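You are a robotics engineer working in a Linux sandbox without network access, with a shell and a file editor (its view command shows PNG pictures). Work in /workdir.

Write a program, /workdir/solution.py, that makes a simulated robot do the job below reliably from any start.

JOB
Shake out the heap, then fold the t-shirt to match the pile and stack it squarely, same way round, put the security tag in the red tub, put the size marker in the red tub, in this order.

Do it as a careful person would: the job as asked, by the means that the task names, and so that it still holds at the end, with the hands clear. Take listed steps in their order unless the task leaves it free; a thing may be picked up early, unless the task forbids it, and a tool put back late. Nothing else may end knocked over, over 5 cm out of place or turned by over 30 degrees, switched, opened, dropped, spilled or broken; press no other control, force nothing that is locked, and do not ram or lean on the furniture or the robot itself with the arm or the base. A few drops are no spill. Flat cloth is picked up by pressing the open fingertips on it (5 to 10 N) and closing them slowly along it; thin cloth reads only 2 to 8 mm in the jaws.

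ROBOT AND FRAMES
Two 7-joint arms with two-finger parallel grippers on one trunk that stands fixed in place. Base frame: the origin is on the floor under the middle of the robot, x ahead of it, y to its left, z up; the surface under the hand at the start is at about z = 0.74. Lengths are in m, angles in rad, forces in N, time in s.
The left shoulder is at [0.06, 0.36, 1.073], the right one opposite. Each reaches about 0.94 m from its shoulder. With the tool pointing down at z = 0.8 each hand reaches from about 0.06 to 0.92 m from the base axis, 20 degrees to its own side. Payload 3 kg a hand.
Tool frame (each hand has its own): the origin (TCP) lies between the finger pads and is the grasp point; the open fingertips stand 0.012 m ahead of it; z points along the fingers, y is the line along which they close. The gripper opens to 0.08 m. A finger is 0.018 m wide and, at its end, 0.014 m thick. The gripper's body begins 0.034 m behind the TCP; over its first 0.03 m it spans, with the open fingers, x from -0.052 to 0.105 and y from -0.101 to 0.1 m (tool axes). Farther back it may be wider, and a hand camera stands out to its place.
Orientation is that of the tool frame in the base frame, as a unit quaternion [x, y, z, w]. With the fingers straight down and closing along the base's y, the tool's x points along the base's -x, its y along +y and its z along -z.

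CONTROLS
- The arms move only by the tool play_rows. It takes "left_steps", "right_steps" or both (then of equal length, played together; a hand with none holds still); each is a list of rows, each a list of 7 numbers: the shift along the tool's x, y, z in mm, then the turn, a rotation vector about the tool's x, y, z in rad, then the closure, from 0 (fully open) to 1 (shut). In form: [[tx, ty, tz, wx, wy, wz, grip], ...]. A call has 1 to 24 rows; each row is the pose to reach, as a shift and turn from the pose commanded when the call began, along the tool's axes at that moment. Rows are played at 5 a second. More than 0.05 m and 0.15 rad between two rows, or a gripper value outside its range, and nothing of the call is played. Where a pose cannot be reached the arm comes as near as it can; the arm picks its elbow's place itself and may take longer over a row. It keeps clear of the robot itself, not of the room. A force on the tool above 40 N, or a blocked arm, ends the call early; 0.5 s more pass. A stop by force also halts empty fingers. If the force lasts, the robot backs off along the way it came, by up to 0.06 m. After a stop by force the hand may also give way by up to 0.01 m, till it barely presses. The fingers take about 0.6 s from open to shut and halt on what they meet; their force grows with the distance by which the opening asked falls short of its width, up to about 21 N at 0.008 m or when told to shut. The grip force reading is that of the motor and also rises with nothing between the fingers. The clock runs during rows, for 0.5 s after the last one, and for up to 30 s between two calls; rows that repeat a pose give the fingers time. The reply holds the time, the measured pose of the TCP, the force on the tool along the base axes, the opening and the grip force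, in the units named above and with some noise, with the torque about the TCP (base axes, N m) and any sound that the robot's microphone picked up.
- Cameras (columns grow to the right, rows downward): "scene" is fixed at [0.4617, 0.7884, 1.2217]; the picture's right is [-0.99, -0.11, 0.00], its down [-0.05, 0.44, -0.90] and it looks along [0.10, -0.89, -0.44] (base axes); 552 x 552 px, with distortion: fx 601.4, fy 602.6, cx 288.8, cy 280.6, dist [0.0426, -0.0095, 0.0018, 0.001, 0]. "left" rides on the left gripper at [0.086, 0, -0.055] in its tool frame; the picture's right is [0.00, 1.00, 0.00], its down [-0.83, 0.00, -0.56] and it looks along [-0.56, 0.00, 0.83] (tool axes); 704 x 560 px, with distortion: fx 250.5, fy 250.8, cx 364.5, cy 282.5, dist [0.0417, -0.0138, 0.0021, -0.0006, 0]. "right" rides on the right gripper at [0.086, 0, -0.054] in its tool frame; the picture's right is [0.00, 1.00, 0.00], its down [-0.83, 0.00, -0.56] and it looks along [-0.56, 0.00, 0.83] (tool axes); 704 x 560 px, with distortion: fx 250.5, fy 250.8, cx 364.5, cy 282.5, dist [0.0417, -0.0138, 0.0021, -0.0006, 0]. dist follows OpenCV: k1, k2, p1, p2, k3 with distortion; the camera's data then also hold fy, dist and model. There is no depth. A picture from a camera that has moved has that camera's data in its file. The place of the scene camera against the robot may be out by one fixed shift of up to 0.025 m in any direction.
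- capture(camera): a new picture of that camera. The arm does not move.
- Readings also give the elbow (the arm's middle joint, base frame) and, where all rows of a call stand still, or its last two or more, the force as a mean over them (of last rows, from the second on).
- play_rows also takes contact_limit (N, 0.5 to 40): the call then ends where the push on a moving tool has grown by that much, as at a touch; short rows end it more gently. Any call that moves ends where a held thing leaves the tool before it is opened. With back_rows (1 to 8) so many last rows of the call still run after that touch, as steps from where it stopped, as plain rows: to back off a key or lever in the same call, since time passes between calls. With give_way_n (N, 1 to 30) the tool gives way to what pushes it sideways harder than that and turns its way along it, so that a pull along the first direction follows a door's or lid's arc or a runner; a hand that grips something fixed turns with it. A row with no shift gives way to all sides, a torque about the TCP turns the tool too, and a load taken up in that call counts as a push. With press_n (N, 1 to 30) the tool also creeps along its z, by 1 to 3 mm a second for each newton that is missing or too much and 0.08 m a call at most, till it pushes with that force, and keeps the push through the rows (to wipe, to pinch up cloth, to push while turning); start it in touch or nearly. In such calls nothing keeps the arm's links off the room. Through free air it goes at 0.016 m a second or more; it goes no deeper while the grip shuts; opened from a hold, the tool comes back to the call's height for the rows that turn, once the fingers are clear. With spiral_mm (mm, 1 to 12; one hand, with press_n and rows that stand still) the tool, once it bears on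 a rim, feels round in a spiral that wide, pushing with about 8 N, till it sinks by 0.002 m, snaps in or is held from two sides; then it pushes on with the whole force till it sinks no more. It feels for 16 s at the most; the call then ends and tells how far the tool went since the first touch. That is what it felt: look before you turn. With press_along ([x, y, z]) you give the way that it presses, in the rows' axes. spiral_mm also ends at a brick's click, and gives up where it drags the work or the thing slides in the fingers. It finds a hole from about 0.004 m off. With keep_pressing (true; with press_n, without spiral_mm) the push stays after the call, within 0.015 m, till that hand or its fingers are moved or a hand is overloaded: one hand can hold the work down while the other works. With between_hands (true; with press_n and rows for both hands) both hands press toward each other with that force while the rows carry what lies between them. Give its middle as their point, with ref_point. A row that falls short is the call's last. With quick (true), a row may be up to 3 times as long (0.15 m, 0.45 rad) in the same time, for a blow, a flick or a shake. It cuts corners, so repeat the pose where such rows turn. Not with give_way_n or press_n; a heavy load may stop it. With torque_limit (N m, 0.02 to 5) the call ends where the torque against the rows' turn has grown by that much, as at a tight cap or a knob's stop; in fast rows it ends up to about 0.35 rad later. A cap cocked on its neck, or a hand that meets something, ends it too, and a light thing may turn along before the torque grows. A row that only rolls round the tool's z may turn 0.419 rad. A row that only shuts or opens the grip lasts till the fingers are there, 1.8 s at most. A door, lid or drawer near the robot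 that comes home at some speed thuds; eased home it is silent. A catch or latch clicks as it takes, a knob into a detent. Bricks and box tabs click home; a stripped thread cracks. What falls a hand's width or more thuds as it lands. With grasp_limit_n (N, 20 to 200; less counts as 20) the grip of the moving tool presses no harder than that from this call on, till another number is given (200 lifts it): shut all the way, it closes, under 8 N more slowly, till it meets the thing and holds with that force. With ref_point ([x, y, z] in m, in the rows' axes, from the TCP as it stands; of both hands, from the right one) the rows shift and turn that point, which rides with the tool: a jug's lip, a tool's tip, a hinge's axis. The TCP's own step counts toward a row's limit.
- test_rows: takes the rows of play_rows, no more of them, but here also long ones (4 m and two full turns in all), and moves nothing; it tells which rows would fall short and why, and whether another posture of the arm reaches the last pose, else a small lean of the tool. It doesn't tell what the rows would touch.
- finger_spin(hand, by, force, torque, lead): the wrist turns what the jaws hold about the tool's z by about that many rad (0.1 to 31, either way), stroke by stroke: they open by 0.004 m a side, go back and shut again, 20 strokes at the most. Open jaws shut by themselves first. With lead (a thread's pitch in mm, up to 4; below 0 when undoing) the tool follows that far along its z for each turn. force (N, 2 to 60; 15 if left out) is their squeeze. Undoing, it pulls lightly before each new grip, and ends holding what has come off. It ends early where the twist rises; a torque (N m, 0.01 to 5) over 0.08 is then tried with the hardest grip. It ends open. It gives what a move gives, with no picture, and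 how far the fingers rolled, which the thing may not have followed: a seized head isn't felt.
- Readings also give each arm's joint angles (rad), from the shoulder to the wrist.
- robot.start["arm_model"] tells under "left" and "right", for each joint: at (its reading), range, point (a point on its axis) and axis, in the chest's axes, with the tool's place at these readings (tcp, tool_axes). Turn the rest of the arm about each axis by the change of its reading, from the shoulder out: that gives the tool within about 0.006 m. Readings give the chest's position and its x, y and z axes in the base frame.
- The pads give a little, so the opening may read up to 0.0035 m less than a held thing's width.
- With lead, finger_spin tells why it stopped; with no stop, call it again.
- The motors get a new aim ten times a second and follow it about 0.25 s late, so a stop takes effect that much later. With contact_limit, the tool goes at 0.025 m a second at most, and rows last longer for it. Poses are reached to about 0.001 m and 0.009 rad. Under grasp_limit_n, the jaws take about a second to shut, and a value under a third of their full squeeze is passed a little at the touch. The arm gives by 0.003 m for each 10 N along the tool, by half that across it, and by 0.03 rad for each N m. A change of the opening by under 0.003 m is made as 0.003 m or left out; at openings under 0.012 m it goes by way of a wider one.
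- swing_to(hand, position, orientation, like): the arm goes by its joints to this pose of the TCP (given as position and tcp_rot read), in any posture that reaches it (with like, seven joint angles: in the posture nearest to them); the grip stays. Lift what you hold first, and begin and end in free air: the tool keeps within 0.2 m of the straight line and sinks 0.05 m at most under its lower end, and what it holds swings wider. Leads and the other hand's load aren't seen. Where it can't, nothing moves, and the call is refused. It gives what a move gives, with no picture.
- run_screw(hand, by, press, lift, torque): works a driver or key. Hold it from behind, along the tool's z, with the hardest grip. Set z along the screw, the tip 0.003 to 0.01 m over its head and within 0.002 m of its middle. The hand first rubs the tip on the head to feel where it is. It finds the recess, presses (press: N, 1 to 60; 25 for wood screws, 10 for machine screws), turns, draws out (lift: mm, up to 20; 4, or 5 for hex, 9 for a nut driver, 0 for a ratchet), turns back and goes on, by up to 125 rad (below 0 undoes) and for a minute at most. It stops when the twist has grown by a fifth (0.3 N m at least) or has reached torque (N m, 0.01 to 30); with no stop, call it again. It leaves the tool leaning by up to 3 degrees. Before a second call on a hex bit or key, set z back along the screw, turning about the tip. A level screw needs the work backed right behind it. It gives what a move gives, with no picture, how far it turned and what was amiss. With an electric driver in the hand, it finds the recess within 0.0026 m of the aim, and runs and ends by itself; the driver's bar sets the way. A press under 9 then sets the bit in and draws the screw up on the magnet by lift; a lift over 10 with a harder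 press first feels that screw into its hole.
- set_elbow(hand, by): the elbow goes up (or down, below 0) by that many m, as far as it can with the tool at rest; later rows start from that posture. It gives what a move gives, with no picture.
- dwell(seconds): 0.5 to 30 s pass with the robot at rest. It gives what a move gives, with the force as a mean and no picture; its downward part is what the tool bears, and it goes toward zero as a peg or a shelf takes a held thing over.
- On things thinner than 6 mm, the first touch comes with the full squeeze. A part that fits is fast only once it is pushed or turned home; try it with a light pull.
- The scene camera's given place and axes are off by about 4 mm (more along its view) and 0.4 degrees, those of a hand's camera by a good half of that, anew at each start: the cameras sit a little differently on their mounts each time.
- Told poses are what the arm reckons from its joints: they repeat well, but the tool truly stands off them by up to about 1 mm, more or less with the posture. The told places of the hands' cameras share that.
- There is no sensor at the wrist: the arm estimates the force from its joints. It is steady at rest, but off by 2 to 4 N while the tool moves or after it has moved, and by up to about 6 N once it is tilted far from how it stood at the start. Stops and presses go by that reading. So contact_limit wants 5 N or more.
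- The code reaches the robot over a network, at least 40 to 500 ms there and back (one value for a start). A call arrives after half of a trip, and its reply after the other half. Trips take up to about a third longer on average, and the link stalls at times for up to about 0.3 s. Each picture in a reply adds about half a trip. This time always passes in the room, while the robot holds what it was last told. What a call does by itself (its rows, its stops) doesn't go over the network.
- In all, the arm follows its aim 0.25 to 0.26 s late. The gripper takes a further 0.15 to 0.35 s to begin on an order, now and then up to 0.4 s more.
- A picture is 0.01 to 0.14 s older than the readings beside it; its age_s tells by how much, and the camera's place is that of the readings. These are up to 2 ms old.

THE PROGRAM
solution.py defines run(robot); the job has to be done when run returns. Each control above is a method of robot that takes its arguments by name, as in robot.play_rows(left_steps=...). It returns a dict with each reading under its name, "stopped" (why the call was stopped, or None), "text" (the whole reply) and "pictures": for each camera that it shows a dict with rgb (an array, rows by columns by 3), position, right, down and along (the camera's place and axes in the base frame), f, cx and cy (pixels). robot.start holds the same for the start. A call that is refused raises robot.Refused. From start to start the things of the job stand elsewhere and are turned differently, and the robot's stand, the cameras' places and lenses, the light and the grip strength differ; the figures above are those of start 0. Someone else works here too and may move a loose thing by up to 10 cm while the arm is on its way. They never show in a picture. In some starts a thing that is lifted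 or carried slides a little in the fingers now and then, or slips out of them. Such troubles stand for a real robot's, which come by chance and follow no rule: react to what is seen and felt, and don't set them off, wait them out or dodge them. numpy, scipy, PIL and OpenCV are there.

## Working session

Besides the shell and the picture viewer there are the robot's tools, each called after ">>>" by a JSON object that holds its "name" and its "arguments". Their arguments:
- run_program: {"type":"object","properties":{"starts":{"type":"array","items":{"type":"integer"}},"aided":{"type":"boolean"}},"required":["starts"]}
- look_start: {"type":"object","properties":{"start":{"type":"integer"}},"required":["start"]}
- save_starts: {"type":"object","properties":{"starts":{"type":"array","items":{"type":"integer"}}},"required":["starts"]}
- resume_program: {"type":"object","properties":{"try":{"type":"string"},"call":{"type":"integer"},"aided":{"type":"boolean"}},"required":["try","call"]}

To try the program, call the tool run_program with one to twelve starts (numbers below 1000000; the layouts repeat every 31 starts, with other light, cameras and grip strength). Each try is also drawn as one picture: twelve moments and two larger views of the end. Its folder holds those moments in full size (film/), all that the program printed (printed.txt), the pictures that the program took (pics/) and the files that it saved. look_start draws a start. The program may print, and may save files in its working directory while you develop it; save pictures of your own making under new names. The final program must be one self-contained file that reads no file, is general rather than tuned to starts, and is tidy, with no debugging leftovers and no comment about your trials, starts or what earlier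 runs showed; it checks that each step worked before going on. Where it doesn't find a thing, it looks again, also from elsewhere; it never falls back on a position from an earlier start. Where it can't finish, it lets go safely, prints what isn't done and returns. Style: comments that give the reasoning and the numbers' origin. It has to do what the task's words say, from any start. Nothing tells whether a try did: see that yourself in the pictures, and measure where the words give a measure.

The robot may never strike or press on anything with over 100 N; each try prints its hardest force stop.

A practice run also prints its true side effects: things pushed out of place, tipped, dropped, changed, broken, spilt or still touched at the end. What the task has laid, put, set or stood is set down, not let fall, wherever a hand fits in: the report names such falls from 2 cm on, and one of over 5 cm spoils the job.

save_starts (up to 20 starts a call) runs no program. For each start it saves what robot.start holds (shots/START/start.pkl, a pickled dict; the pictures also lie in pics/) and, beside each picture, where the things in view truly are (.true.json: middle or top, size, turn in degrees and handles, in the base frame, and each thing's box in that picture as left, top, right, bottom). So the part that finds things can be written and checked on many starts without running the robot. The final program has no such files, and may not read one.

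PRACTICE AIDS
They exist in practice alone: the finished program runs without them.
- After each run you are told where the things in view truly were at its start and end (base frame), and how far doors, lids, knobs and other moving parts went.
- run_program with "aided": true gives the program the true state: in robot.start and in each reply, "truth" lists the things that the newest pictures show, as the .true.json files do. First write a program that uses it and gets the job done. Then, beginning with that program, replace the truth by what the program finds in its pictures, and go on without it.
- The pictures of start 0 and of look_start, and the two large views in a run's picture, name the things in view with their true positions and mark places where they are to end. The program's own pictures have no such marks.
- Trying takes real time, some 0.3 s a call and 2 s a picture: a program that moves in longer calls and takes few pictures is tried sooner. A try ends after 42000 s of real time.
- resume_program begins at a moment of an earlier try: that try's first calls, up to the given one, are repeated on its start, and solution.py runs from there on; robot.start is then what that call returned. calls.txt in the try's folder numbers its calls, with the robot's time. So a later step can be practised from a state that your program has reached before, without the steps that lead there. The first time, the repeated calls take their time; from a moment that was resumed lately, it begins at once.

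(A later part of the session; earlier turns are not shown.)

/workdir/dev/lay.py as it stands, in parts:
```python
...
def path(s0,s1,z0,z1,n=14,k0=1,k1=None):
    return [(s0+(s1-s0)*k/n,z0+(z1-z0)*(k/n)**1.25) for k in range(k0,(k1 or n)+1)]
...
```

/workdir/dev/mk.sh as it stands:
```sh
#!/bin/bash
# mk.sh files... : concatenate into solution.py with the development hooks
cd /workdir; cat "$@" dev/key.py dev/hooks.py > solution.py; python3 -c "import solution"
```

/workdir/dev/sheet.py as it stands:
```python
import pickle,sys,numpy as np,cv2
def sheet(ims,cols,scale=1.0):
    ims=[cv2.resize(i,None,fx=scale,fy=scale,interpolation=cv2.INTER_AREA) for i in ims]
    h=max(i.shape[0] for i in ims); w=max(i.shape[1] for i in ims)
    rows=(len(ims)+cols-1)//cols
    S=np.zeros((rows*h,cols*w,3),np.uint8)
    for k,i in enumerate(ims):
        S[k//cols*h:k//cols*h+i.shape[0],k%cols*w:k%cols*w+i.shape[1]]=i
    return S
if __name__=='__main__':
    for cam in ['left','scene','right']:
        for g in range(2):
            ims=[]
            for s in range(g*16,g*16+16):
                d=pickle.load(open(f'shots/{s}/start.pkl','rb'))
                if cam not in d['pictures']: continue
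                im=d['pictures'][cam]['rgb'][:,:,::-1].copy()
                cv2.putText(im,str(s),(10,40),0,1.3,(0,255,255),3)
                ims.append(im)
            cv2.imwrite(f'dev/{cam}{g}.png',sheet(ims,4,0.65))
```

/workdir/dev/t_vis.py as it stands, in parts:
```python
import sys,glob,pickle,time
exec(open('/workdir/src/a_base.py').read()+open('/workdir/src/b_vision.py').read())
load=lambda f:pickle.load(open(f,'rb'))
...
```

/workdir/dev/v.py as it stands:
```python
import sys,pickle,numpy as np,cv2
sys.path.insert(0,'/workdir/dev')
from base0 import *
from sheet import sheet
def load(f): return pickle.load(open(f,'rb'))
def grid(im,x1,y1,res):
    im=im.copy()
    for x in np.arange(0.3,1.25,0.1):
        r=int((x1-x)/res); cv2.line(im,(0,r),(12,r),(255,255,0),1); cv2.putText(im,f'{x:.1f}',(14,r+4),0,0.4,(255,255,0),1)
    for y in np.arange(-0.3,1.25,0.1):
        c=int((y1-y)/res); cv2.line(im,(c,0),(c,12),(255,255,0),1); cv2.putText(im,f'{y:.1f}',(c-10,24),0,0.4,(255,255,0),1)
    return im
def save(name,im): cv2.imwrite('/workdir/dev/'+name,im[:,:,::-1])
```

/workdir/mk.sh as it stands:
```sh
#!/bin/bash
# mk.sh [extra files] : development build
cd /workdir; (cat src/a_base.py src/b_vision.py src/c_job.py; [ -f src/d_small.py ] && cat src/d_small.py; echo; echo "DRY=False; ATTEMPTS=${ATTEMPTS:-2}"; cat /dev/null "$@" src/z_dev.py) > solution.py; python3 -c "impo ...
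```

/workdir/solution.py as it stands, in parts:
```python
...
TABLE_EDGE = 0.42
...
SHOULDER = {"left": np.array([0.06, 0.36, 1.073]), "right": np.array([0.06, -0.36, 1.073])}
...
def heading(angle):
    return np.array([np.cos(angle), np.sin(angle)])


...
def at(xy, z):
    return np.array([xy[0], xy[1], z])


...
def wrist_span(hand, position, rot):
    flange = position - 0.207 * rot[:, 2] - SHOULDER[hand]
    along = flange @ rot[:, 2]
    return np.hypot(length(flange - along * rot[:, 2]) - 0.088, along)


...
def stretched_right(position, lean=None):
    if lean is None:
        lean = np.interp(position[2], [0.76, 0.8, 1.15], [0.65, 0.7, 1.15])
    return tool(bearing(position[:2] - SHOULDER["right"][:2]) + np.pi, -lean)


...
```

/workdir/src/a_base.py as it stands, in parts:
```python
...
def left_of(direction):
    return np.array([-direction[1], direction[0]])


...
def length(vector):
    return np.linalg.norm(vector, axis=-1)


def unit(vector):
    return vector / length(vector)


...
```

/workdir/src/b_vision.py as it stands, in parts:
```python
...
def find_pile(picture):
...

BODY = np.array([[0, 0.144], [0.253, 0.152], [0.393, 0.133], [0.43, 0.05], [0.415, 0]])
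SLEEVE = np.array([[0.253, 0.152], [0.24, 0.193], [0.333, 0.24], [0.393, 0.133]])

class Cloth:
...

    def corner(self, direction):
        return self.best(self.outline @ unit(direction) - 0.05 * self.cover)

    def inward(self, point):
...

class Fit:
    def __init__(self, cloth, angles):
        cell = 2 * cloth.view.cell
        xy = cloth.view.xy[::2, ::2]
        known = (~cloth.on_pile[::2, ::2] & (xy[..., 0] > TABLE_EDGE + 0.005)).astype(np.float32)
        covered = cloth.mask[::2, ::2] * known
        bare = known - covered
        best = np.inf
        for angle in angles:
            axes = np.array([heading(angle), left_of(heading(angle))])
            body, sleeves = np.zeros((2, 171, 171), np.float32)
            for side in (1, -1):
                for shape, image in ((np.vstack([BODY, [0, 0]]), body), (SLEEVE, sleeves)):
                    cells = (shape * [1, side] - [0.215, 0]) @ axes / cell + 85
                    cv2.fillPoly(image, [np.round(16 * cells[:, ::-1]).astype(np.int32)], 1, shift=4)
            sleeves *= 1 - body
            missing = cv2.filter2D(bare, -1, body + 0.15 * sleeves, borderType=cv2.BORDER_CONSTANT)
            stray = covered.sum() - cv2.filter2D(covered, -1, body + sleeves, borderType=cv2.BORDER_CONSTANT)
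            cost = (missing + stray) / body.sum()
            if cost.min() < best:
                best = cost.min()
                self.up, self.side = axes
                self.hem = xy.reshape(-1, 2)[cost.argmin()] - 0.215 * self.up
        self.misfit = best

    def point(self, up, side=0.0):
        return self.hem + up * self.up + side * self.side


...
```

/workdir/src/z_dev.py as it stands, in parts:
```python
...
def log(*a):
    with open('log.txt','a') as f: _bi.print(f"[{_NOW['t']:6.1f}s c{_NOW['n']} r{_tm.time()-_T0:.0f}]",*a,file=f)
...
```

```bash
cd /workdir; cat > dev/brief.py <<'E'
import sys,glob,re
only=sys.argv[2].split(',') if len(sys.argv)>2 else None
for d in sorted(glob.glob(f'/workdir/runs/{sys.argv[1]}_start*'),key=lambda d:int(d.split('start')[1])):
    if only and d.split('start')[1] not in only: continue
    out=[]
    for l in open(d+'/log.txt'):
        m=re.match(r'\[\s*([\d.]+)s c(\d+) r\d+\] (.*)',l)
        if not m:
            if 'Error' in l or 'Mishap:' in l: out.append(l.strip()[-70:])
            continue
        t,c,x=m.groups(); w=x.split()
        if w[0]=='picture': out.append(f"[p{w[1]} c{c} {w[4] if len(w)>4 else ''}]")
        elif w[0] in('pile','heap'): out=[] if float(t)<30 else out
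        elif w[0] in('STOP','Traceback'):
            if 'as much as was asked' not in x and w[0]=='STOP': out.append(x[:70])
        else: out.append(x.replace('pinch l ','L:').replace('pinch r ','R:').replace('handover ','HO:'))
    print('#'+d.split('start')[-1],t+'s:',' '.join(out))
E
python3 dev/brief.py 022
```

```text
#0 340.5s: [p3 c11 0.31] L:s3:1 g3.1 [p4 c18 0.32] L:h1:3 g3.7 HO:g6.8 [p5 c31 0.26] L:s3:1/n:7 g3.1 taut 0.28 0.424 [p6 c43 0.52] wide area 0.08 slant 0.069 apart 0.231 s2:2 n:5 [p7 c48 0.55] L:s2:1 g2.0 HO:g3.7 [p8 c58 0.38] L:s3:4 g6.1 taut 0.25 0.401 [p9 c70 0.53] wide area 0.081 slant 0.058 apart 0.3 h1:0 h0:0 [p10 c75 0.55] L:h1:1 g3.1 HO:g5.4 [p11 c85 0.32] L:s3:3 g4.4 taut 0.24 0.427 [p12 c97 0.35] wide area 0.053 slant 0.1 apart 0.309 s2:1/h0:6 s3:4 [p13 c102 0.37] L:s2:1/h0:5 g2.4 HO:g3.1 [p14 c112 0.23] L:s3:1 g3.7 taut 0.23 0.42 [p15 c124 0.51] wide area 0.076 slant 0.104 apart 0.306 h1:0 h0:0 [p16 c129 0.52] L:h1:1 g3.1 HO:g4.4 MISHAP the shirt did not open out
#1 237.6s: [p3 c11 0.31] L:s2:1 g2.2 [p4 c18 0.37] L:h0:1 g2.0 HO:g4.5 [p5 c31 0.32] L:s2:1/n:7 g3.1 taut 0.34 0.431 [p6 c42 0.61] wide area 0.089 slant 0.032 apart 0.218 s3:1 n:5 [p7 c47 0.63] stroke [0.5  0.42] [-0.04 -0.  ] 0.0 [p8 c51 0.63] stroke [0.5  0.42] [-0.04 -0.  ] 0.0 [p9 c55 0.69] R:s3:2 g3.4 L:n:5 g2.5 taut 0.21 0.237 [p10 c69 0.45] [p11 c71 0.45] seams 0.019 0.004 [0.736 0.42 ] h0-left neck [0.568 0.574] stroke [0.47 0.42] [-0.01 -0.01] 0.0 [p12 c75 0.47] R:s3:1 g4.2 L:n:5 g3.4 taut 0.21 0.286 [p13 c89 0.32] [p14 c91 0.32] seams 0.04 0.085 [0.638 0.532] h0-left neck [0.577 0.559] R:s3:0 g4.2 L:s2:2 g4.8 taut 0.21 0.424 MISHAP the hands do not hold the hem <run_path>.Mishap: the hands do not hold the hem <run_path>.Mishap: the left hand fell short
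#2 105.8s: [p4 c13 0.3] L:s3:0 g2.4 [p5 c20 0.46] L:s2:1 g2.4 HO:g5.1 [p6 c33 0.32] L:s3:1 g3.1 taut 0.32 0.425 [p7 c44 0.65] wide area 0.102 slant 0.04 apart 0.287 h1:1 h0:0 [p8 c49 0.63] MISHAP the left hand fell short <run_path>.Mishap: the left hand fell short <run_path>.Mishap: the left hand fell short
#3 191.6s: [p4 c13 0.32] L:s2:2/n:5 g4.1 [p5 c20 0.42] L:h0:0 g3.0 HO:g7.0 [p6 c33 0.29] L:s2:0 g4.1 taut 0.29 0.426 [p7 c45 0.59] wide area 0.084 slant 0.039 apart 0.224 s3:0 n:5 [p8 c50 0.64] L:s3:0 g2.2 HO:g5.2 [p9 c60 0.54] L:s2:0 g3.0 taut 0.34 0.429 [p10 c71 0.65] wide area 0.095 slant -0.002 apart 0.308 h0:1 h1:0 [p11 c76 0.67] stroke [0.49 0.36] [-0.03  0.06] 0.0 [p12 c80 0.63] R:h0:1 g5.6 L:h1:1 g2.2 taut 0.21 0.347 MISHAP the hands do not hold the hem <run_path>.Mishap: the hands do not hold the hem <run_path>.Mishap: the left hand fell short
#4 221.4s: [p4 c13 0.34] L:s3:0 g2.7 [p5 c20 0.41] L:h1:0 g2.7 HO:g5.1 [p6 c33 0.33] L:s3:1 g2.4 taut 0.34 0.428 [p7 c44 0.53] wide area 0.082 slant 0.015 apart 0.222 s2:1 n:4 [p8 c49 0.55] L:s2:1 g2.0 HO:g3.1 [p9 c59 0.43] L:s3:0 g3.7 taut 0.34 0.427 [p10 c70 0.68] wide area 0.105 slant 0.023 apart 0.315 h1:0 h0:0 [p11 c75 0.7] R:h1:2 g3.4 L:h0:1 g3.4 taut 0.21 0.342 MISHAP the hands do not hold the hem <run_path>.Mishap: the hands do not hold the hem <run_path>.Mishap: the left hand fell short
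#5 171.8s: [p3 c11 0.33] L:s3:1 g2.2 [p4 c18 0.54] L:h1:6 g2.4 HO:g6.3 [p5 c31 0.3] L:s3:1 g2.2 taut 0.29 0.425 [p6 c43 0.4] wide area 0.066 slant -0.034 apart 0.169 s2:2 h0:1 L:h0:0 g2.9 taut 0.15 0.253 [p7 c54 0.52] wide area 0.081 slant -0.0 apart 0.226 n:5 s3:0 L:s3:1 g1.8 taut 0.29 0.426 [p8 c66 0.41] wide area 0.065 slant -0.013 apart 0.23 s2:1 n:4 L:n:4 g2.2 taut 0.16 0.305 [p9 c78 0.33] wide area 0.051 slant -0.046 apart 0.226 h1:8 s3:1 MISHAP the shirt did not open out
#6 186.8s: [p4 c13 0.32] L:s3:0 g3.1 [p5 c20 0.35] L:h1:8 g2.0 HO:g6.6 [p6 c33 0.28] L:s3:1 g2.7 taut 0.29 0.426 [p7 c45 0.42] wide area 0.069 slant -0.037 apart 0.184 s2:1/h1:7 h0:1 L:h0:0 g2.6 taut 0.17 0.285 [p8 c56 0.5] wide area 0.082 slant 0.004 apart 0.236 n:3 s3:0 [p9 c61 0.53] L:n:3 g2.0 HO:g4.1 [p10 c71 0.34] L:h0:2 g3.6 taut 0.23 0.391 [p11 c83 0.39] wide area 0.066 slant -0.009 apart 0.068 s2:3 s2:4 L:s2:3 g1.9 STOP stopped in row 4 (right hand): the force on the tool passed its l MISHAP stopped in row 4 (right hand): the force on the tool passed its limit at 40 N (the readings are from after the stop) (hand on the other arm); the commanded pose is now the measured one
#13 189.3s: [p4 c13 0.33] L:s3:0 g3.6 [p5 c20 0.34] L:h1:9 g0.0 [p6 c25 0.34] L:h1:7 g4.1 HO:g7.4 [p7 c38 0.27] L:s3:1 g2.7 taut 0.27 0.415 [p8 c50 0.37] wide area 0.061 slant -0.033 apart 0.182 s2:1/h1:7 h0:2 L:h0:1 g3.1 taut 0.15 0.254 [p9 c61 0.46] wide area 0.076 slant -0.037 apart 0.228 n:2 s3:0 L:s3:1 g2.5 taut 0.28 0.423 [p10 c73 0.43] wide area 0.07 slant -0.038 apart 0.2 s2:0 h0:1 L:h0:0/n:7 g3.1 taut 0.15 0.286 [p11 c85 0.51] wide area 0.084 slant -0.017 apart 0.276 n:2 s3:0 MISHAP the shirt did not open out
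#14 117.6s: [p4 c13 0.31] L:s2:0 g2.1 [p5 c20 0.41] L:s3:1 g1.8 HO:g4.6 [p6 c33 0.35] L:h1:3 g3.8 taut 0.33 0.424 [p7 c44 0.54] wide area 0.086 slant -0.004 apart 0.224 n:4 s2:1 [p8 c49 0.56] STOP stopped in row 4 (right hand): the force on the tool passed its l MISHAP stopped in row 4 (right hand): the force on the tool passed its limit at 40 N (the readings are from after the stop); the commanded pose is now the measured one
#27 149.3s: [p4 c13 0.31] L:s3:1 g3.0 [p5 c20 0.36] L:h1:1/s2:7 g4.0 HO:g8.6 [p6 c33 0.25] L:s3:1/n:6 g2.6 taut 0.28 0.423 [p7 c45 0.46] wide area 0.059 slant 0.059 apart 0.226 s2:1 n:5 [p8 c50 0.5] L:s2:1 g3.2 HO:g7.4 [p9 c60 0.31] L:s3:6 g4.6 STOP stopped in row 17 (right hand): the held thing left the tool; the taut 0.22 0.418 MISHAP the shirt slipped from the right hand <run_path>.Mishap: the shirt slipped from the right hand <run_path>.Mishap: the left hand fell short
```

```bash
cd /workdir && python3 dev/tp.py o.png 6 0.0026 022:0:6,9,12,15 022:1:6,9 022:2:7,8 022:3:7,10,11,12 022:4:7,10,11 022:5:6,7,8 022:6:7,8 022:13:8,9 022:14:7 022:27:7
```

```text
(no output)
```

View /workdir/dev/o.png

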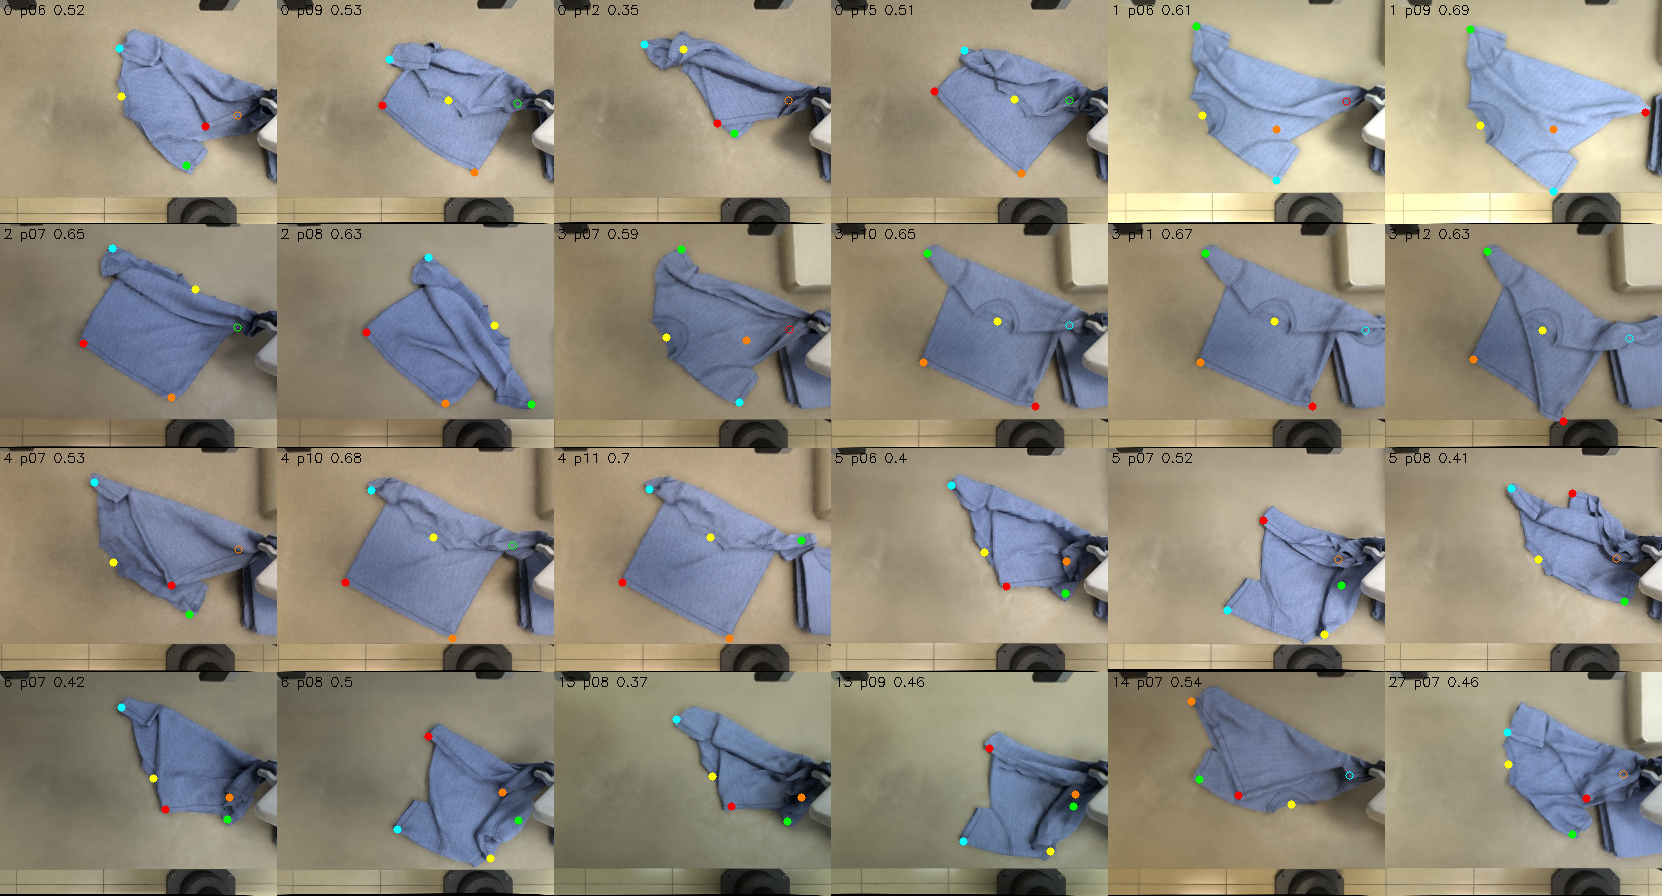

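```bash
cd /workdir && grep -A1 "^4[5-9] \|^5[0-1] " runs/022_start2/moves.txt | cut -c1-260; echo; grep -A1 "^4[7-9] \|^5[0-1] " runs/022_start14/moves.txt | cut -c1-260; echo;  grep -A1 "^8[4-7] " runs/022_start6/moves.txt | cut -c1-330; echo; grep -A1 "^6[2-6] " runs/022_start27/moves.txt | cut -c1-330; grep -A1 "^8[6-9] " runs/022_start3/moves.txt | cut -c1-330; python3 dev/tp.py o.png 6 0.0026 022:0:3,4,5 022:5:3,4,5 022:6:4,5,6 022:13:4,5,7 022:4:4,5,6 022:14:4,5,6
```

```text
45 96.0 {} | r n1 [0.665, 0.2332, 0.8299] gap 0.022 F [1.0, 0.8, 0.0] q [0.246, 1.309, 0.778, 1.143, -1.524, 0.374, -2.328]
46 97.3 {} | r n4 [0.6221, 0.1908, 0.8958] gap 0.022 F [1.7, 2.2, 0.0] q [0.077, 1.023, 0.817, 1.532, -1.628, 0.367, -2.114]
47 99.8 {'hand': 'right'} | r n0 [0.4194, 0.1998, 0.9796] gap 0.022 F [0.5, 2.1, -0.9] q [0.73, 0.314, 0.236, 2.155, -0.356, 0.087, -2.868]
48 100.5 {'quick': True} | l n1 [0.66, 0.55, 1.1201] gap 0.0801 F [-1.1, 1.2, -1.3] q [-0.106, 0.412, -0.229, 1.351, 0.01, 1.625, -0.332]
50 104.4 {'quick': True} | l n9 [0.4977, 0.2579, 0.8798] gap 0.0297 F [6.8, 7.0, 0.5] q [-1.295, 0.948, 1.482, 2.443, -1.157, 1.077, -0.288]
      ['left hand out of reach, approached as far as the arm can: row 5 (row 5: the arm would meet the other arm; short by 0.046 m and 0.14 rad)']
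51 105.8 {} | l n3 [0.4974, 0.2581, 0.8802] gap 0.0557 F [6.6, 6.5, -2.0] q [-1.302, 0.949, 1.484, 2.447, -1.157, 1.07, -0.288]
      ['left hand out of reach, approached as far as the arm can: row 2 (row 2: the arm would meet the other arm; short by 0.024 m and 0.0 rad)']

47 112.2 {'hand': 'right'} | r n0 [0.4194, 0.2005, 0.9799] gap 0.0224 F [-1.4, -0.7, 1.4] q [0.756, 0.312, 0.209, 2.155, -0.356, 0.084, -2.864]
48 113.1 {'quick': True} | l n1 [0.6606, 0.5504, 1.1195] gap 0.0794 F [0.2, 1.9, 2.0] q [-0.049, 0.424, -0.304, 1.346, 0.035, 1.628, -0.349]
50 115.9 {'quick': True} | r n7 [0.6338, 0.2013, 0.7645] gap 0.0364 F [-0.6, 2.4, 0.0] q [0.682, 1.098, 0.073, 1.398, -0.351, 0.054, -2.876]
51 117.6 {'press_n': 7} | r n4 [0.6327, 0.2008, 0.7549] gap 0.0164 F [-1.2, 0.8, -0.9] q [0.689, 1.121, 0.063, 1.386, -0.356, 0.038, -2.868]
      ['stops so far: 1, the hardest at 40 N', 'stopped in row 4 (right hand): the force on the tool passed its limit at 40 N (the readings are from after the stop); the commanded pose is now the measured one']

84 183.1 {'quick': True} | l n8 [0.5316, 0.3642, 0.7635] gap 0.0399 F [1.1, 6.2, 3.8] q [-0.726, 0.562, 0.579, 2.395, -0.817, 0.375, 1.325]
85 185.5 {'press_n': 7} | l n4 [0.5312, 0.3646, 0.7611] gap 0.0019 F [0.3, 8.3, 5.4] q [-0.696, 0.56, 0.552, 2.393, -0.845, 0.37, 1.356]
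86 186.8 {'quick': True} | l n10 [0.5301, 0.3663, 0.8609] gap 0.0019 F [-0.8, 2.4, 0.7] q [-0.939, 0.276, 0.874, 2.477, -0.443, 0.536, 1.08] | r n10 [0.6672, 0.2285, 0.8812] gap 0.0039 F [-0.5, -2.9, 0.6] q [0.152, 1.267, 0.909, 1.222, -1.503, 0.435, -2.409]
      ['stops so far: 1, the hardest at 40 N', 'stopped in row 4 (right hand): the force on the tool passed its limit at 40 N (the readings are from after the stop) (hand on the other arm); the commanded pose is now the measured one']
87 189.7 {} | r n1 [0.6677, 0.2287, 0.8827] gap 0.0558 F [0.3, -2.2, 0.6] q [0.148, 1.26, 0.909, 1.229, -1.499, 0.435, -2.414]
      ['stops so far: 1, the hardest at 40 N']

62 130.6 {'press_n': 7} | l n4 [0.6278, 0.5139, 0.757] gap 0.0046 F [0.5, -1.2, 5.9] q [-0.744, 0.731, 0.449, 2.007, -0.607, 0.529, -0.515]
63 133.0 {'quick': True} | l n9 [0.6018, 0.5429, 1.1886] gap 0.0046 F [1.9, -1.1, -0.3] q [-1.051, 0.045, 0.744, 1.723, -0.033, 1.396, -1.093] | r n9 [0.5045, 0.3502, 1.1898] gap 0.007 F [0.3, 1.9, -2.5] q [0.218, 0.894, 1.134, 1.347, -1.665, 0.401, -2.178]
64 138.4 {'contact_limit': 5} | l n24 [0.6551, 0.6502, 1.1901] gap 0.0046 F [-0.9, -2.7, 1.6] q [-0.983, 0.421, 0.703, 1.293, -0.264, 1.518, -1.112]
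65 142.2 {'contact_limit': 5} | l n18 [0.6906, 0.7249, 1.1895] gap 0.0046 F [0.8, -1.4, 0.8] q [-0.969, 0.525, 0.651, 1.185, -0.342, 1.33, -1.166]
      ['stopped in row 17 (right hand): the held thing left the tool; the commanded pose is now the measured one']
66 143.8 {} | r n2 [0.5037, 0.3506, 1.1899] gap 0.0557 F [-0.7, 2.3, -0.1] q [0.22, 0.894, 1.133, 1.347, -1.667, 0.396, -2.175]
67 147.8 {'hand': 'right'} | r n0 [0.4494, -0.2799, 1.05] gap 0.0557 F [0.5, 1.2, 2.0] q [0.225, -0.435, -0.021, 2.574, -0.012, 1.002, 0.213]
86 180.7 {'contact_limit': 5} | l n24 [0.6508, 0.6428, 1.1902] gap 0.0022 F [-2.2, -4.0, -0.3] q [-0.791, 0.344, 0.436, 1.335, -0.14, 1.491, 0.744]
87 182.6 {'contact_limit': 5} | l n19 [0.6612, 0.6631, 1.1894] gap 0.0022 F [-3.9, -6.7, 0.1] q [-0.773, 0.421, 0.417, 1.223, -0.162, 1.531, 0.73]
      ["stopped in row 7 (left hand): the force on the tool changed by as much as was asked; the commanded pose now lies on the row's line, as far along as the tool got"]
88 184.6 {} | r n1 [0.5045, 0.3532, 1.1825] gap 0.0562 F [0.0, 0.3, -1.0] q [0.864, 0.572, 0.12, 1.468, -0.501, -0.04, -2.716]
89 185.6 {} | r n2 [0.5045, 0.3532, 1.1824] gap 0.0562 F [-0.1, 0.3, -1.0] q [0.864, 0.572, 0.12, 1.468, -0.501, -0.04, -2.716]
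90 190.3 {'hand': 'right'} | r n0 [0.45, -0.2804, 1.0505] gap 0.0562 F [0.4, -0.1, -0.6] q [0.199, -0.435, 0.002, 2.574, 0.003, 1.0, 0.197]
```

View /workdir/dev/o.png

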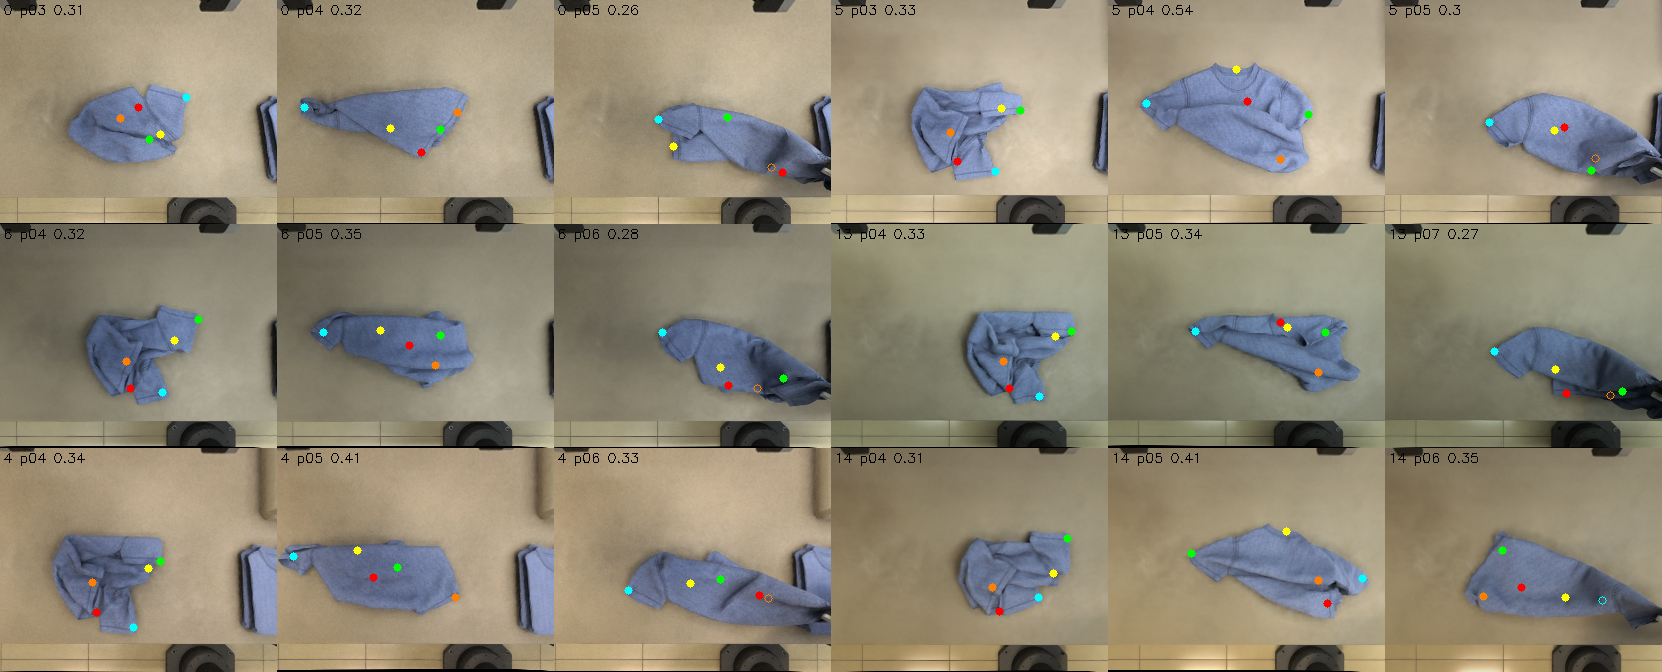

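```bash
cd /workdir && cat > dev/t_wide.py <<'E'
import sys,glob,re
sys.path.insert(0,'/workdir/dev'); sys.path.insert(0,'/workdir')
from v import load
import numpy as np, solution as S
def pile_of(d):
    best=None
    for f in sorted(glob.glob(d+'/p0[12]_left.pkl')):
        b=S.find_pile(load(f))
        if b is not None and (best is None or np.linalg.norm(load(f)['position'][1]-b.centre[1])<0.05): best=b
    return best
def wide_pics(run):
    for d in sorted(glob.glob(f'/workdir/runs/{run}_start*'),key=lambda d:int(d.split('start')[1])):
        L=open(d+'/log.txt').read().split('\n'); pile=pile_of(d)
        for i,l in enumerate(L):
            if 'wide area' in l:
                k=int(L[i-1].split('picture ')[1].split()[0]); yield d,k,pile,l
if __name__=='__main__':
  W=S.WIDE
  for d,k,pile,l in wide_pics(sys.argv[1]):
    c=S.Cloth(load(f'{d}/p{k:02d}_left.pkl'),pile)
    r,le=(c.corner(W.inward+s*0.5*W.across) for s in(-1,1))
    al=(c.points-W.far)@W.across; de=(c.points-W.far)@W.inward
    prof=[int(100*de[abs(al-a)<0.01].max(initial=0)) for a in np.arange(0.03,0.46,0.05)]
    r2,l2=(c.corner(W.inward+s*0.9*W.across) for s in(-1,1))
    u=S.unit(l2-r2); n=-S.left_of(u); a=(c.view.xy-r2)@u; b=(c.view.xy-r2)@n; Lh=S.length(l2-r2)
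    inside=(a>0.02)&(a<Lh-0.02)&(b>0.012)&(b<0.1)&~c.on_pile; front=(b<-0.015)
    print(d.split('start')[1],k,*l.split()[-2:],prof,'al',round((r-W.far)@W.across,2),round((le-W.far)@W.across,2),'L',round(Lh,3),'fill',c.mask[inside].mean().round(3),'front',round((c.mask&front).sum()*0.04,1),'deepc',al[de>0.12].mean().round(3))
E
python3 dev/t_wide.py 022; ls runs/022_start14/film | head -20; grep -h "press_n.*| r " runs/022_start*/moves.txt | cut -c1-200
```

```text
0 6 s2:2 n:5 [19, 22, 20, 18, 16, 13, 2, 0, 0] al 0.04 0.26 L 0.231 fill 0.986 front 0.0 deepc 0.13
0 9 h1:0 h0:0 [21, 20, 20, 19, 18, 16, 15, 0, 0] al 0.03 0.32 L 0.3 fill 1.0 front 2.4 deepc 0.148
0 12 s2:1/h0:6 s3:4 [6, 12, 13, 11, 7, 4, 4, 4, 0] al 0.1 0.39 L 0.341 fill 0.917 front 0.0 deepc 0.122
0 15 h1:0 h0:0 [21, 21, 20, 18, 16, 14, 12, 0, 0] al 0.04 0.33 L 0.306 fill 1.0 front 0.0 deepc 0.132
1 6 s3:1 n:5 [7, 25, 25, 24, 23, 22, 18, 15, 4] al 0.08 0.3 L 0.31 fill 0.987 front 28.2 deepc 0.203
2 7 h1:1 h0:0 [10, 24, 24, 23, 23, 22, 21, 19, 0] al 0.08 0.37 L 0.287 fill 1.0 front 0.0 deepc 0.203
3 7 s3:0 n:5 [19, 24, 24, 22, 21, 19, 14, 4, 0] al 0.05 0.27 L 0.316 fill 0.985 front 31.2 deepc 0.163
3 10 h0:1 h1:0 [23, 24, 24, 24, 24, 24, 23, 0, 0] al 0.01 0.32 L 0.308 fill 1.0 front 0.0 deepc 0.171
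4 7 s2:1 n:4 [19, 20, 19, 19, 18, 17, 13, 6, 0] al 0.04 0.26 L 0.306 fill 0.986 front 10.8 deepc 0.163
4 10 h1:0 h0:0 [4, 27, 27, 27, 26, 26, 25, 25, 0] al 0.07 0.38 L 0.315 fill 1.0 front 0.0 deepc 0.214
5 6 s2:2 h0:1 [11, 14, 15, 11, 8, 2, 0, 0, 0] al -0.04 0.13 L 0.287 fill 1.0 front 37.2 deepc 0.103
5 7 n:5 s3:0 [26, 27, 27, 27, 26, 0, 0, 0, 0] al 0.01 0.23 L 0.266 fill 0.974 front 11.6 deepc 0.083
5 8 s2:1 n:4 [14, 14, 13, 13, 9, 4, 0, 0, 0] al -0.06 0.16 L 0.308 fill 0.985 front 30.1 deepc 0.061
5 9 h1:8 s3:1 [11, 11, 13, 14, 15, 0, 0, 0, 0] al 0.0 0.22 L 0.226 fill 0.991 front 0.0 deepc 0.19
6 7 s2:1/h1:7 h0:1 [12, 14, 16, 13, 9, 4, 0, 0, 0] al -0.03 0.15 L 0.184 fill 0.972 front 0.0 deepc 0.109
6 8 n:3 s3:0 [26, 27, 27, 26, 26, 0, 0, 0, 0] al 0.0 0.24 L 0.236 fill 0.994 front 0.0 deepc 0.093
6 11 s2:3 s2:4 [18, 18, 12, 10, 8, 2, 0, 0, 0] al 0.0 0.07 L 0.342 fill 0.98 front 19.4 deepc 0.037
13 8 s2:1/h1:7 h0:2 [11, 13, 15, 10, 7, 1, 0, 0, 0] al -0.05 0.13 L 0.403 fill 0.977 front 72.4 deepc 0.104
13 9 n:2 s3:0 [24, 26, 26, 27, 2, 0, 0, 0, 0] al -0.03 0.2 L 0.228 fill 0.987 front 0.0 deepc 0.078
13 10 s2:0 h0:1 [13, 14, 16, 11, 9, 3, 0, 0, 0] al -0.07 0.12 L 0.315 fill 1.0 front 36.7 deepc 0.067
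13 11 n:2 s3:0 [22, 23, 23, 23, 22, 0, 0, 0, 0] al -0.03 0.25 L 0.307 fill 0.973 front 19.8 deepc 0.094
14 7 n:4 s2:1 [8, 11, 16, 17, 18, 18, 17, 5, 0] al 0.14 0.36 L 0.361 fill 0.987 front 76.6 deepc 0.244
27 7 s2:1 n:5 [17, 20, 19, 17, 15, 13, 5, 0, 0] al 0.05 0.27 L 0.226 fill 0.992 front 1.4 deepc 0.132
00_0s.png
01_14s.png
02_27s.png
03_40s.png
04_53s.png
05_68s.png
06_73s.png
07_87s.png
08_99s.png
09_112s.png
10_127s.png
11_139s.png
57 126.6 {'press_n': 7} | r n4 [0.4531, 0.4091, 0.7585] gap 0.0034 F [1.6, -1.2, 7.5] q [0.97, 1.367, 0.202, 0.902, -0.419, 0.291, -2.922]
77 168.4 {'press_n': 7} | r n4 [0.4379, 0.4144, 0.7593] gap 0.0042 F [1.3, 0.4, 7.6] q [0.935, 1.367, 0.286, 0.918, -0.592, 0.295, -2.834]
93 206.5 {'press_n': 7} | r n4 [0.458, 0.4058, 0.7575] gap 0.0042 F [-1.3, -1.2, 6.9] q [0.976, 1.363, 0.183, 0.909, -0.374, 0.284, -2.95]
51 117.6 {'press_n': 7} | r n4 [0.6327, 0.2008, 0.7549] gap 0.0164 F [-1.2, 0.8, -0.9] q [0.689, 1.121, 0.063, 1.386, -0.356, 0.038, -2.868]
82 168.6 {'press_n': 7} | r n4 [0.4361, 0.4035, 0.759] gap 0.0056 F [0.7, -0.6, 8.1] q [0.99, 1.295, 0.164, 1.037, -0.408, 0.222, -2.904]
77 191.6 {'press_n': 7} | r n4 [0.4561, 0.4032, 0.757] gap 0.0034 F [2.0, -0.8, 7.4] q [0.974, 1.346, 0.182, 0.941, -0.384, 0.274, -2.941]
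```

```bash
cd /workdir && cp src/c_job.py dev/c_job_hub.py && python3 - <<'E'
import solution as S, numpy as np
for r in (0.78,0.8,0.82,0.84,0.86,0.866):
    p=S.at(S.SHOULDER['right'][:2]+r*S.heading(1.1),0.757)
    print(r,[ (l,round(float(S.wrist_span('right',p,S.stretched_right(p,l))),3)) for l in (0.2,0.3,0.4,0.5,0.6)])
E
python3 - <<'E'
s=open('/workdir/src/b_vision.py').read()
s=s.replace("BODY = np.array([[0, 0.144], [0.253, 0.152],","BODY = np.array([[0, 0.154], [0.253, 0.154],").replace("SLEEVE = np.array([[0.253, 0.152],","SLEEVE = np.array([[0.253, 0.154],")
s=s.replace('''class Fit:
''','''def find_hem(cloth, angles):
    """The two corners (right, left) of a hem that lies straight and free, or None."""
    cell = 2 * cloth.view.cell
    xy = cloth.view.xy[::2, ::2]
    covered = cloth.mask[::2, ::2].astype(np.float32)
    bare = (1 - covered) * (~cloth.on_pile[::2, ::2] & (xy[..., 0] > TABLE_EDGE + 0.005))
    grid = np.stack(np.meshgrid(*[cell * np.arange(-50, 51)] * 2, indexing="ij"), -1)
    best = (np.inf, None, None)
    for angle in angles:
        up, side = grid @ heading(angle), abs(grid @ left_of(heading(angle)))
        inside = (up > 0.004) & (up < 0.09) & (side < 0.14)
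        around = (up > -0.035) & (side < 0.185) & (up < 0.06) & ((up < -0.004) | (side > 0.162))
        cost = sum(cv2.filter2D(wrong.astype(np.float32), -1, part.astype(np.float32), borderType=cv2.BORDER_CONSTANT)
                   for wrong, part in ((bare, inside), (covered, around))) * cell ** 2
        cost[cv2.filter2D(covered, -1, inside.astype(np.float32), borderType=cv2.BORDER_CONSTANT) < 0.7 * inside.sum()] = 1
        if cost.min() < best[0]:
            best = (cost.min(), xy.reshape(-1, 2)[cost.argmin()], heading(angle))
    cost, middle, up = best
    sides = [-left_of(up), left_of(up)]
    return cost, [cloth.corner(side - up, middle + 0.15 * side) for side in sides]


class Fit:
''')
s=s.replace('''    def corner(self, direction):
        return self.best(self.outline @ unit(direction) - 0.05 * self.cover)
''','''    def corner(self, direction, near=None):
        astray = 0 if near is None else 3 * np.maximum(length(self.outline - near) - 0.05, 0)
        return self.best(self.outline @ unit(direction) - 0.05 * self.cover - astray)
''')
open('/workdir/src/b_vision.py','w').write(s)
E
./mk.sh; cat > dev/t_hem.py <<'E'
import sys,time; sys.path.insert(0,'/workdir/dev')
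from t_wide import *
items=[(d,k,p,l.split()[-2:]) for d,k,p,l in wide_pics(sys.argv[1])]
for a in sys.argv[2:]:
    st,k=a.split(':'); d=f'/workdir/runs/{sys.argv[1]}_start{st}'; items.append((d,int(k),pile_of(d),'extra'))
for d,k,pile,l in items:
    p=load(f'{d}/p{k:02d}_left.pkl'); c=S.Cloth(p,pile); t=time.time()
    cost,cs=S.find_hem(c,np.arange(-1.0,0.25,0.04))
    T=np.array([t for t in p['truth'] if t['name']=='blue t-shirt'][0]['own_corners'])[:2,:2]
    print(d.split('start')[1],k,l,round(cost*1e4,1),[int(1000*S.length(T-q).min()) for q in cs],round(S.length(cs[0]-cs[1]),3),round(time.time()-t,2))
E
python3 dev/t_hem.py 022 2:8 3:11 3:12 4:11 0:10 0:16
```

```text
0.78 [(0.2, 0.666), (0.3, 0.651), (0.4, 0.639), (0.5, 0.629), (0.6, 0.622)]
0.8 [(0.2, 0.685), (0.3, 0.67), (0.4, 0.658), (0.5, 0.648), (0.6, 0.641)]
0.82 [(0.2, 0.705), (0.3, 0.69), (0.4, 0.677), (0.5, 0.667), (0.6, 0.66)]
0.84 [(0.2, 0.724), (0.3, 0.71), (0.4, 0.697), (0.5, 0.687), (0.6, 0.679)]
0.86 [(0.2, 0.744), (0.3, 0.729), (0.4, 0.716), (0.5, 0.706), (0.6, 0.698)]
0.866 [(0.2, 0.75), (0.3, 0.735), (0.4, 0.722), (0.5, 0.712), (0.6, 0.704)]
0 6 ['s2:2', 'n:5'] 9.8 [130, 255] 0.306 0.45
0 9 ['h1:0', 'h0:0'] 3.2 [4, 6] 0.3 0.52
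0 12 ['s2:1/h0:6', 's3:4'] 25.9 [113, 49] 0.282 0.32
0 15 ['h1:0', 'h0:0'] 0.2 [4, 8] 0.306 0.45
1 6 ['s3:1', 'n:5'] 15.0 [129, 234] 0.31 0.29
2 7 ['h1:1', 'h0:0'] -0.0 [10, 8] 0.287 0.45
3 7 ['s3:0', 'n:5'] 14.4 [168, 248] 0.316 0.43
3 10 ['h0:1', 'h1:0'] -0.0 [11, 4] 0.308 0.45
4 7 ['s2:1', 'n:4'] 8.8 [99, 211] 0.306 0.41
4 10 ['h1:0', 'h0:0'] -0.0 [3, 1] 0.315 0.45
5 6 ['s2:2', 'h0:1'] 22.1 [62, 11] 0.212 0.45
5 7 ['n:5', 's3:0'] 10.7 [210, 248] 0.266 0.4
5 8 ['s2:1', 'n:4'] 11.7 [122, 185] 0.308 0.33
5 9 ['h1:8', 's3:1'] 12.8 [82, 203] 0.235 0.38
6 7 ['s2:1/h1:7', 'h0:1'] 31.8 [72, 55] 0.215 0.44
6 8 ['n:3', 's3:0'] 18.4 [177, 257] 0.266 0.32
6 11 ['s2:3', 's2:4'] 21.1 [217, 7] 0.304 0.29
13 8 ['s2:1/h1:7', 'h0:2'] 14.1 [20, 264] 0.263 0.28
13 9 ['n:2', 's3:0'] 27.2 [162, 248] 0.249 0.31
13 10 ['s2:0', 'h0:1'] 19.7 [84, 104] 0.292 0.35
13 11 ['n:2', 's3:0'] 7.0 [133, 210] 0.307 0.29
14 7 ['n:4', 's2:1'] 12.8 [346, 28] 0.349 0.31
27 7 ['s2:1', 'n:5'] 15.0 [105, 251] 0.304 0.29
2 8 extra 1.6 [10, 5] 0.288 0.3
3 11 extra -0.0 [11, 4] 0.308 0.35
3 12 extra 3.5 [8, 5] 0.283 0.59
4 11 extra 0.0 [3, 0] 0.314 0.59
0 10 extra 3.5 [4, 6] 0.3 0.61
0 16 extra 0.2 [4, 10] 0.303 0.59
```

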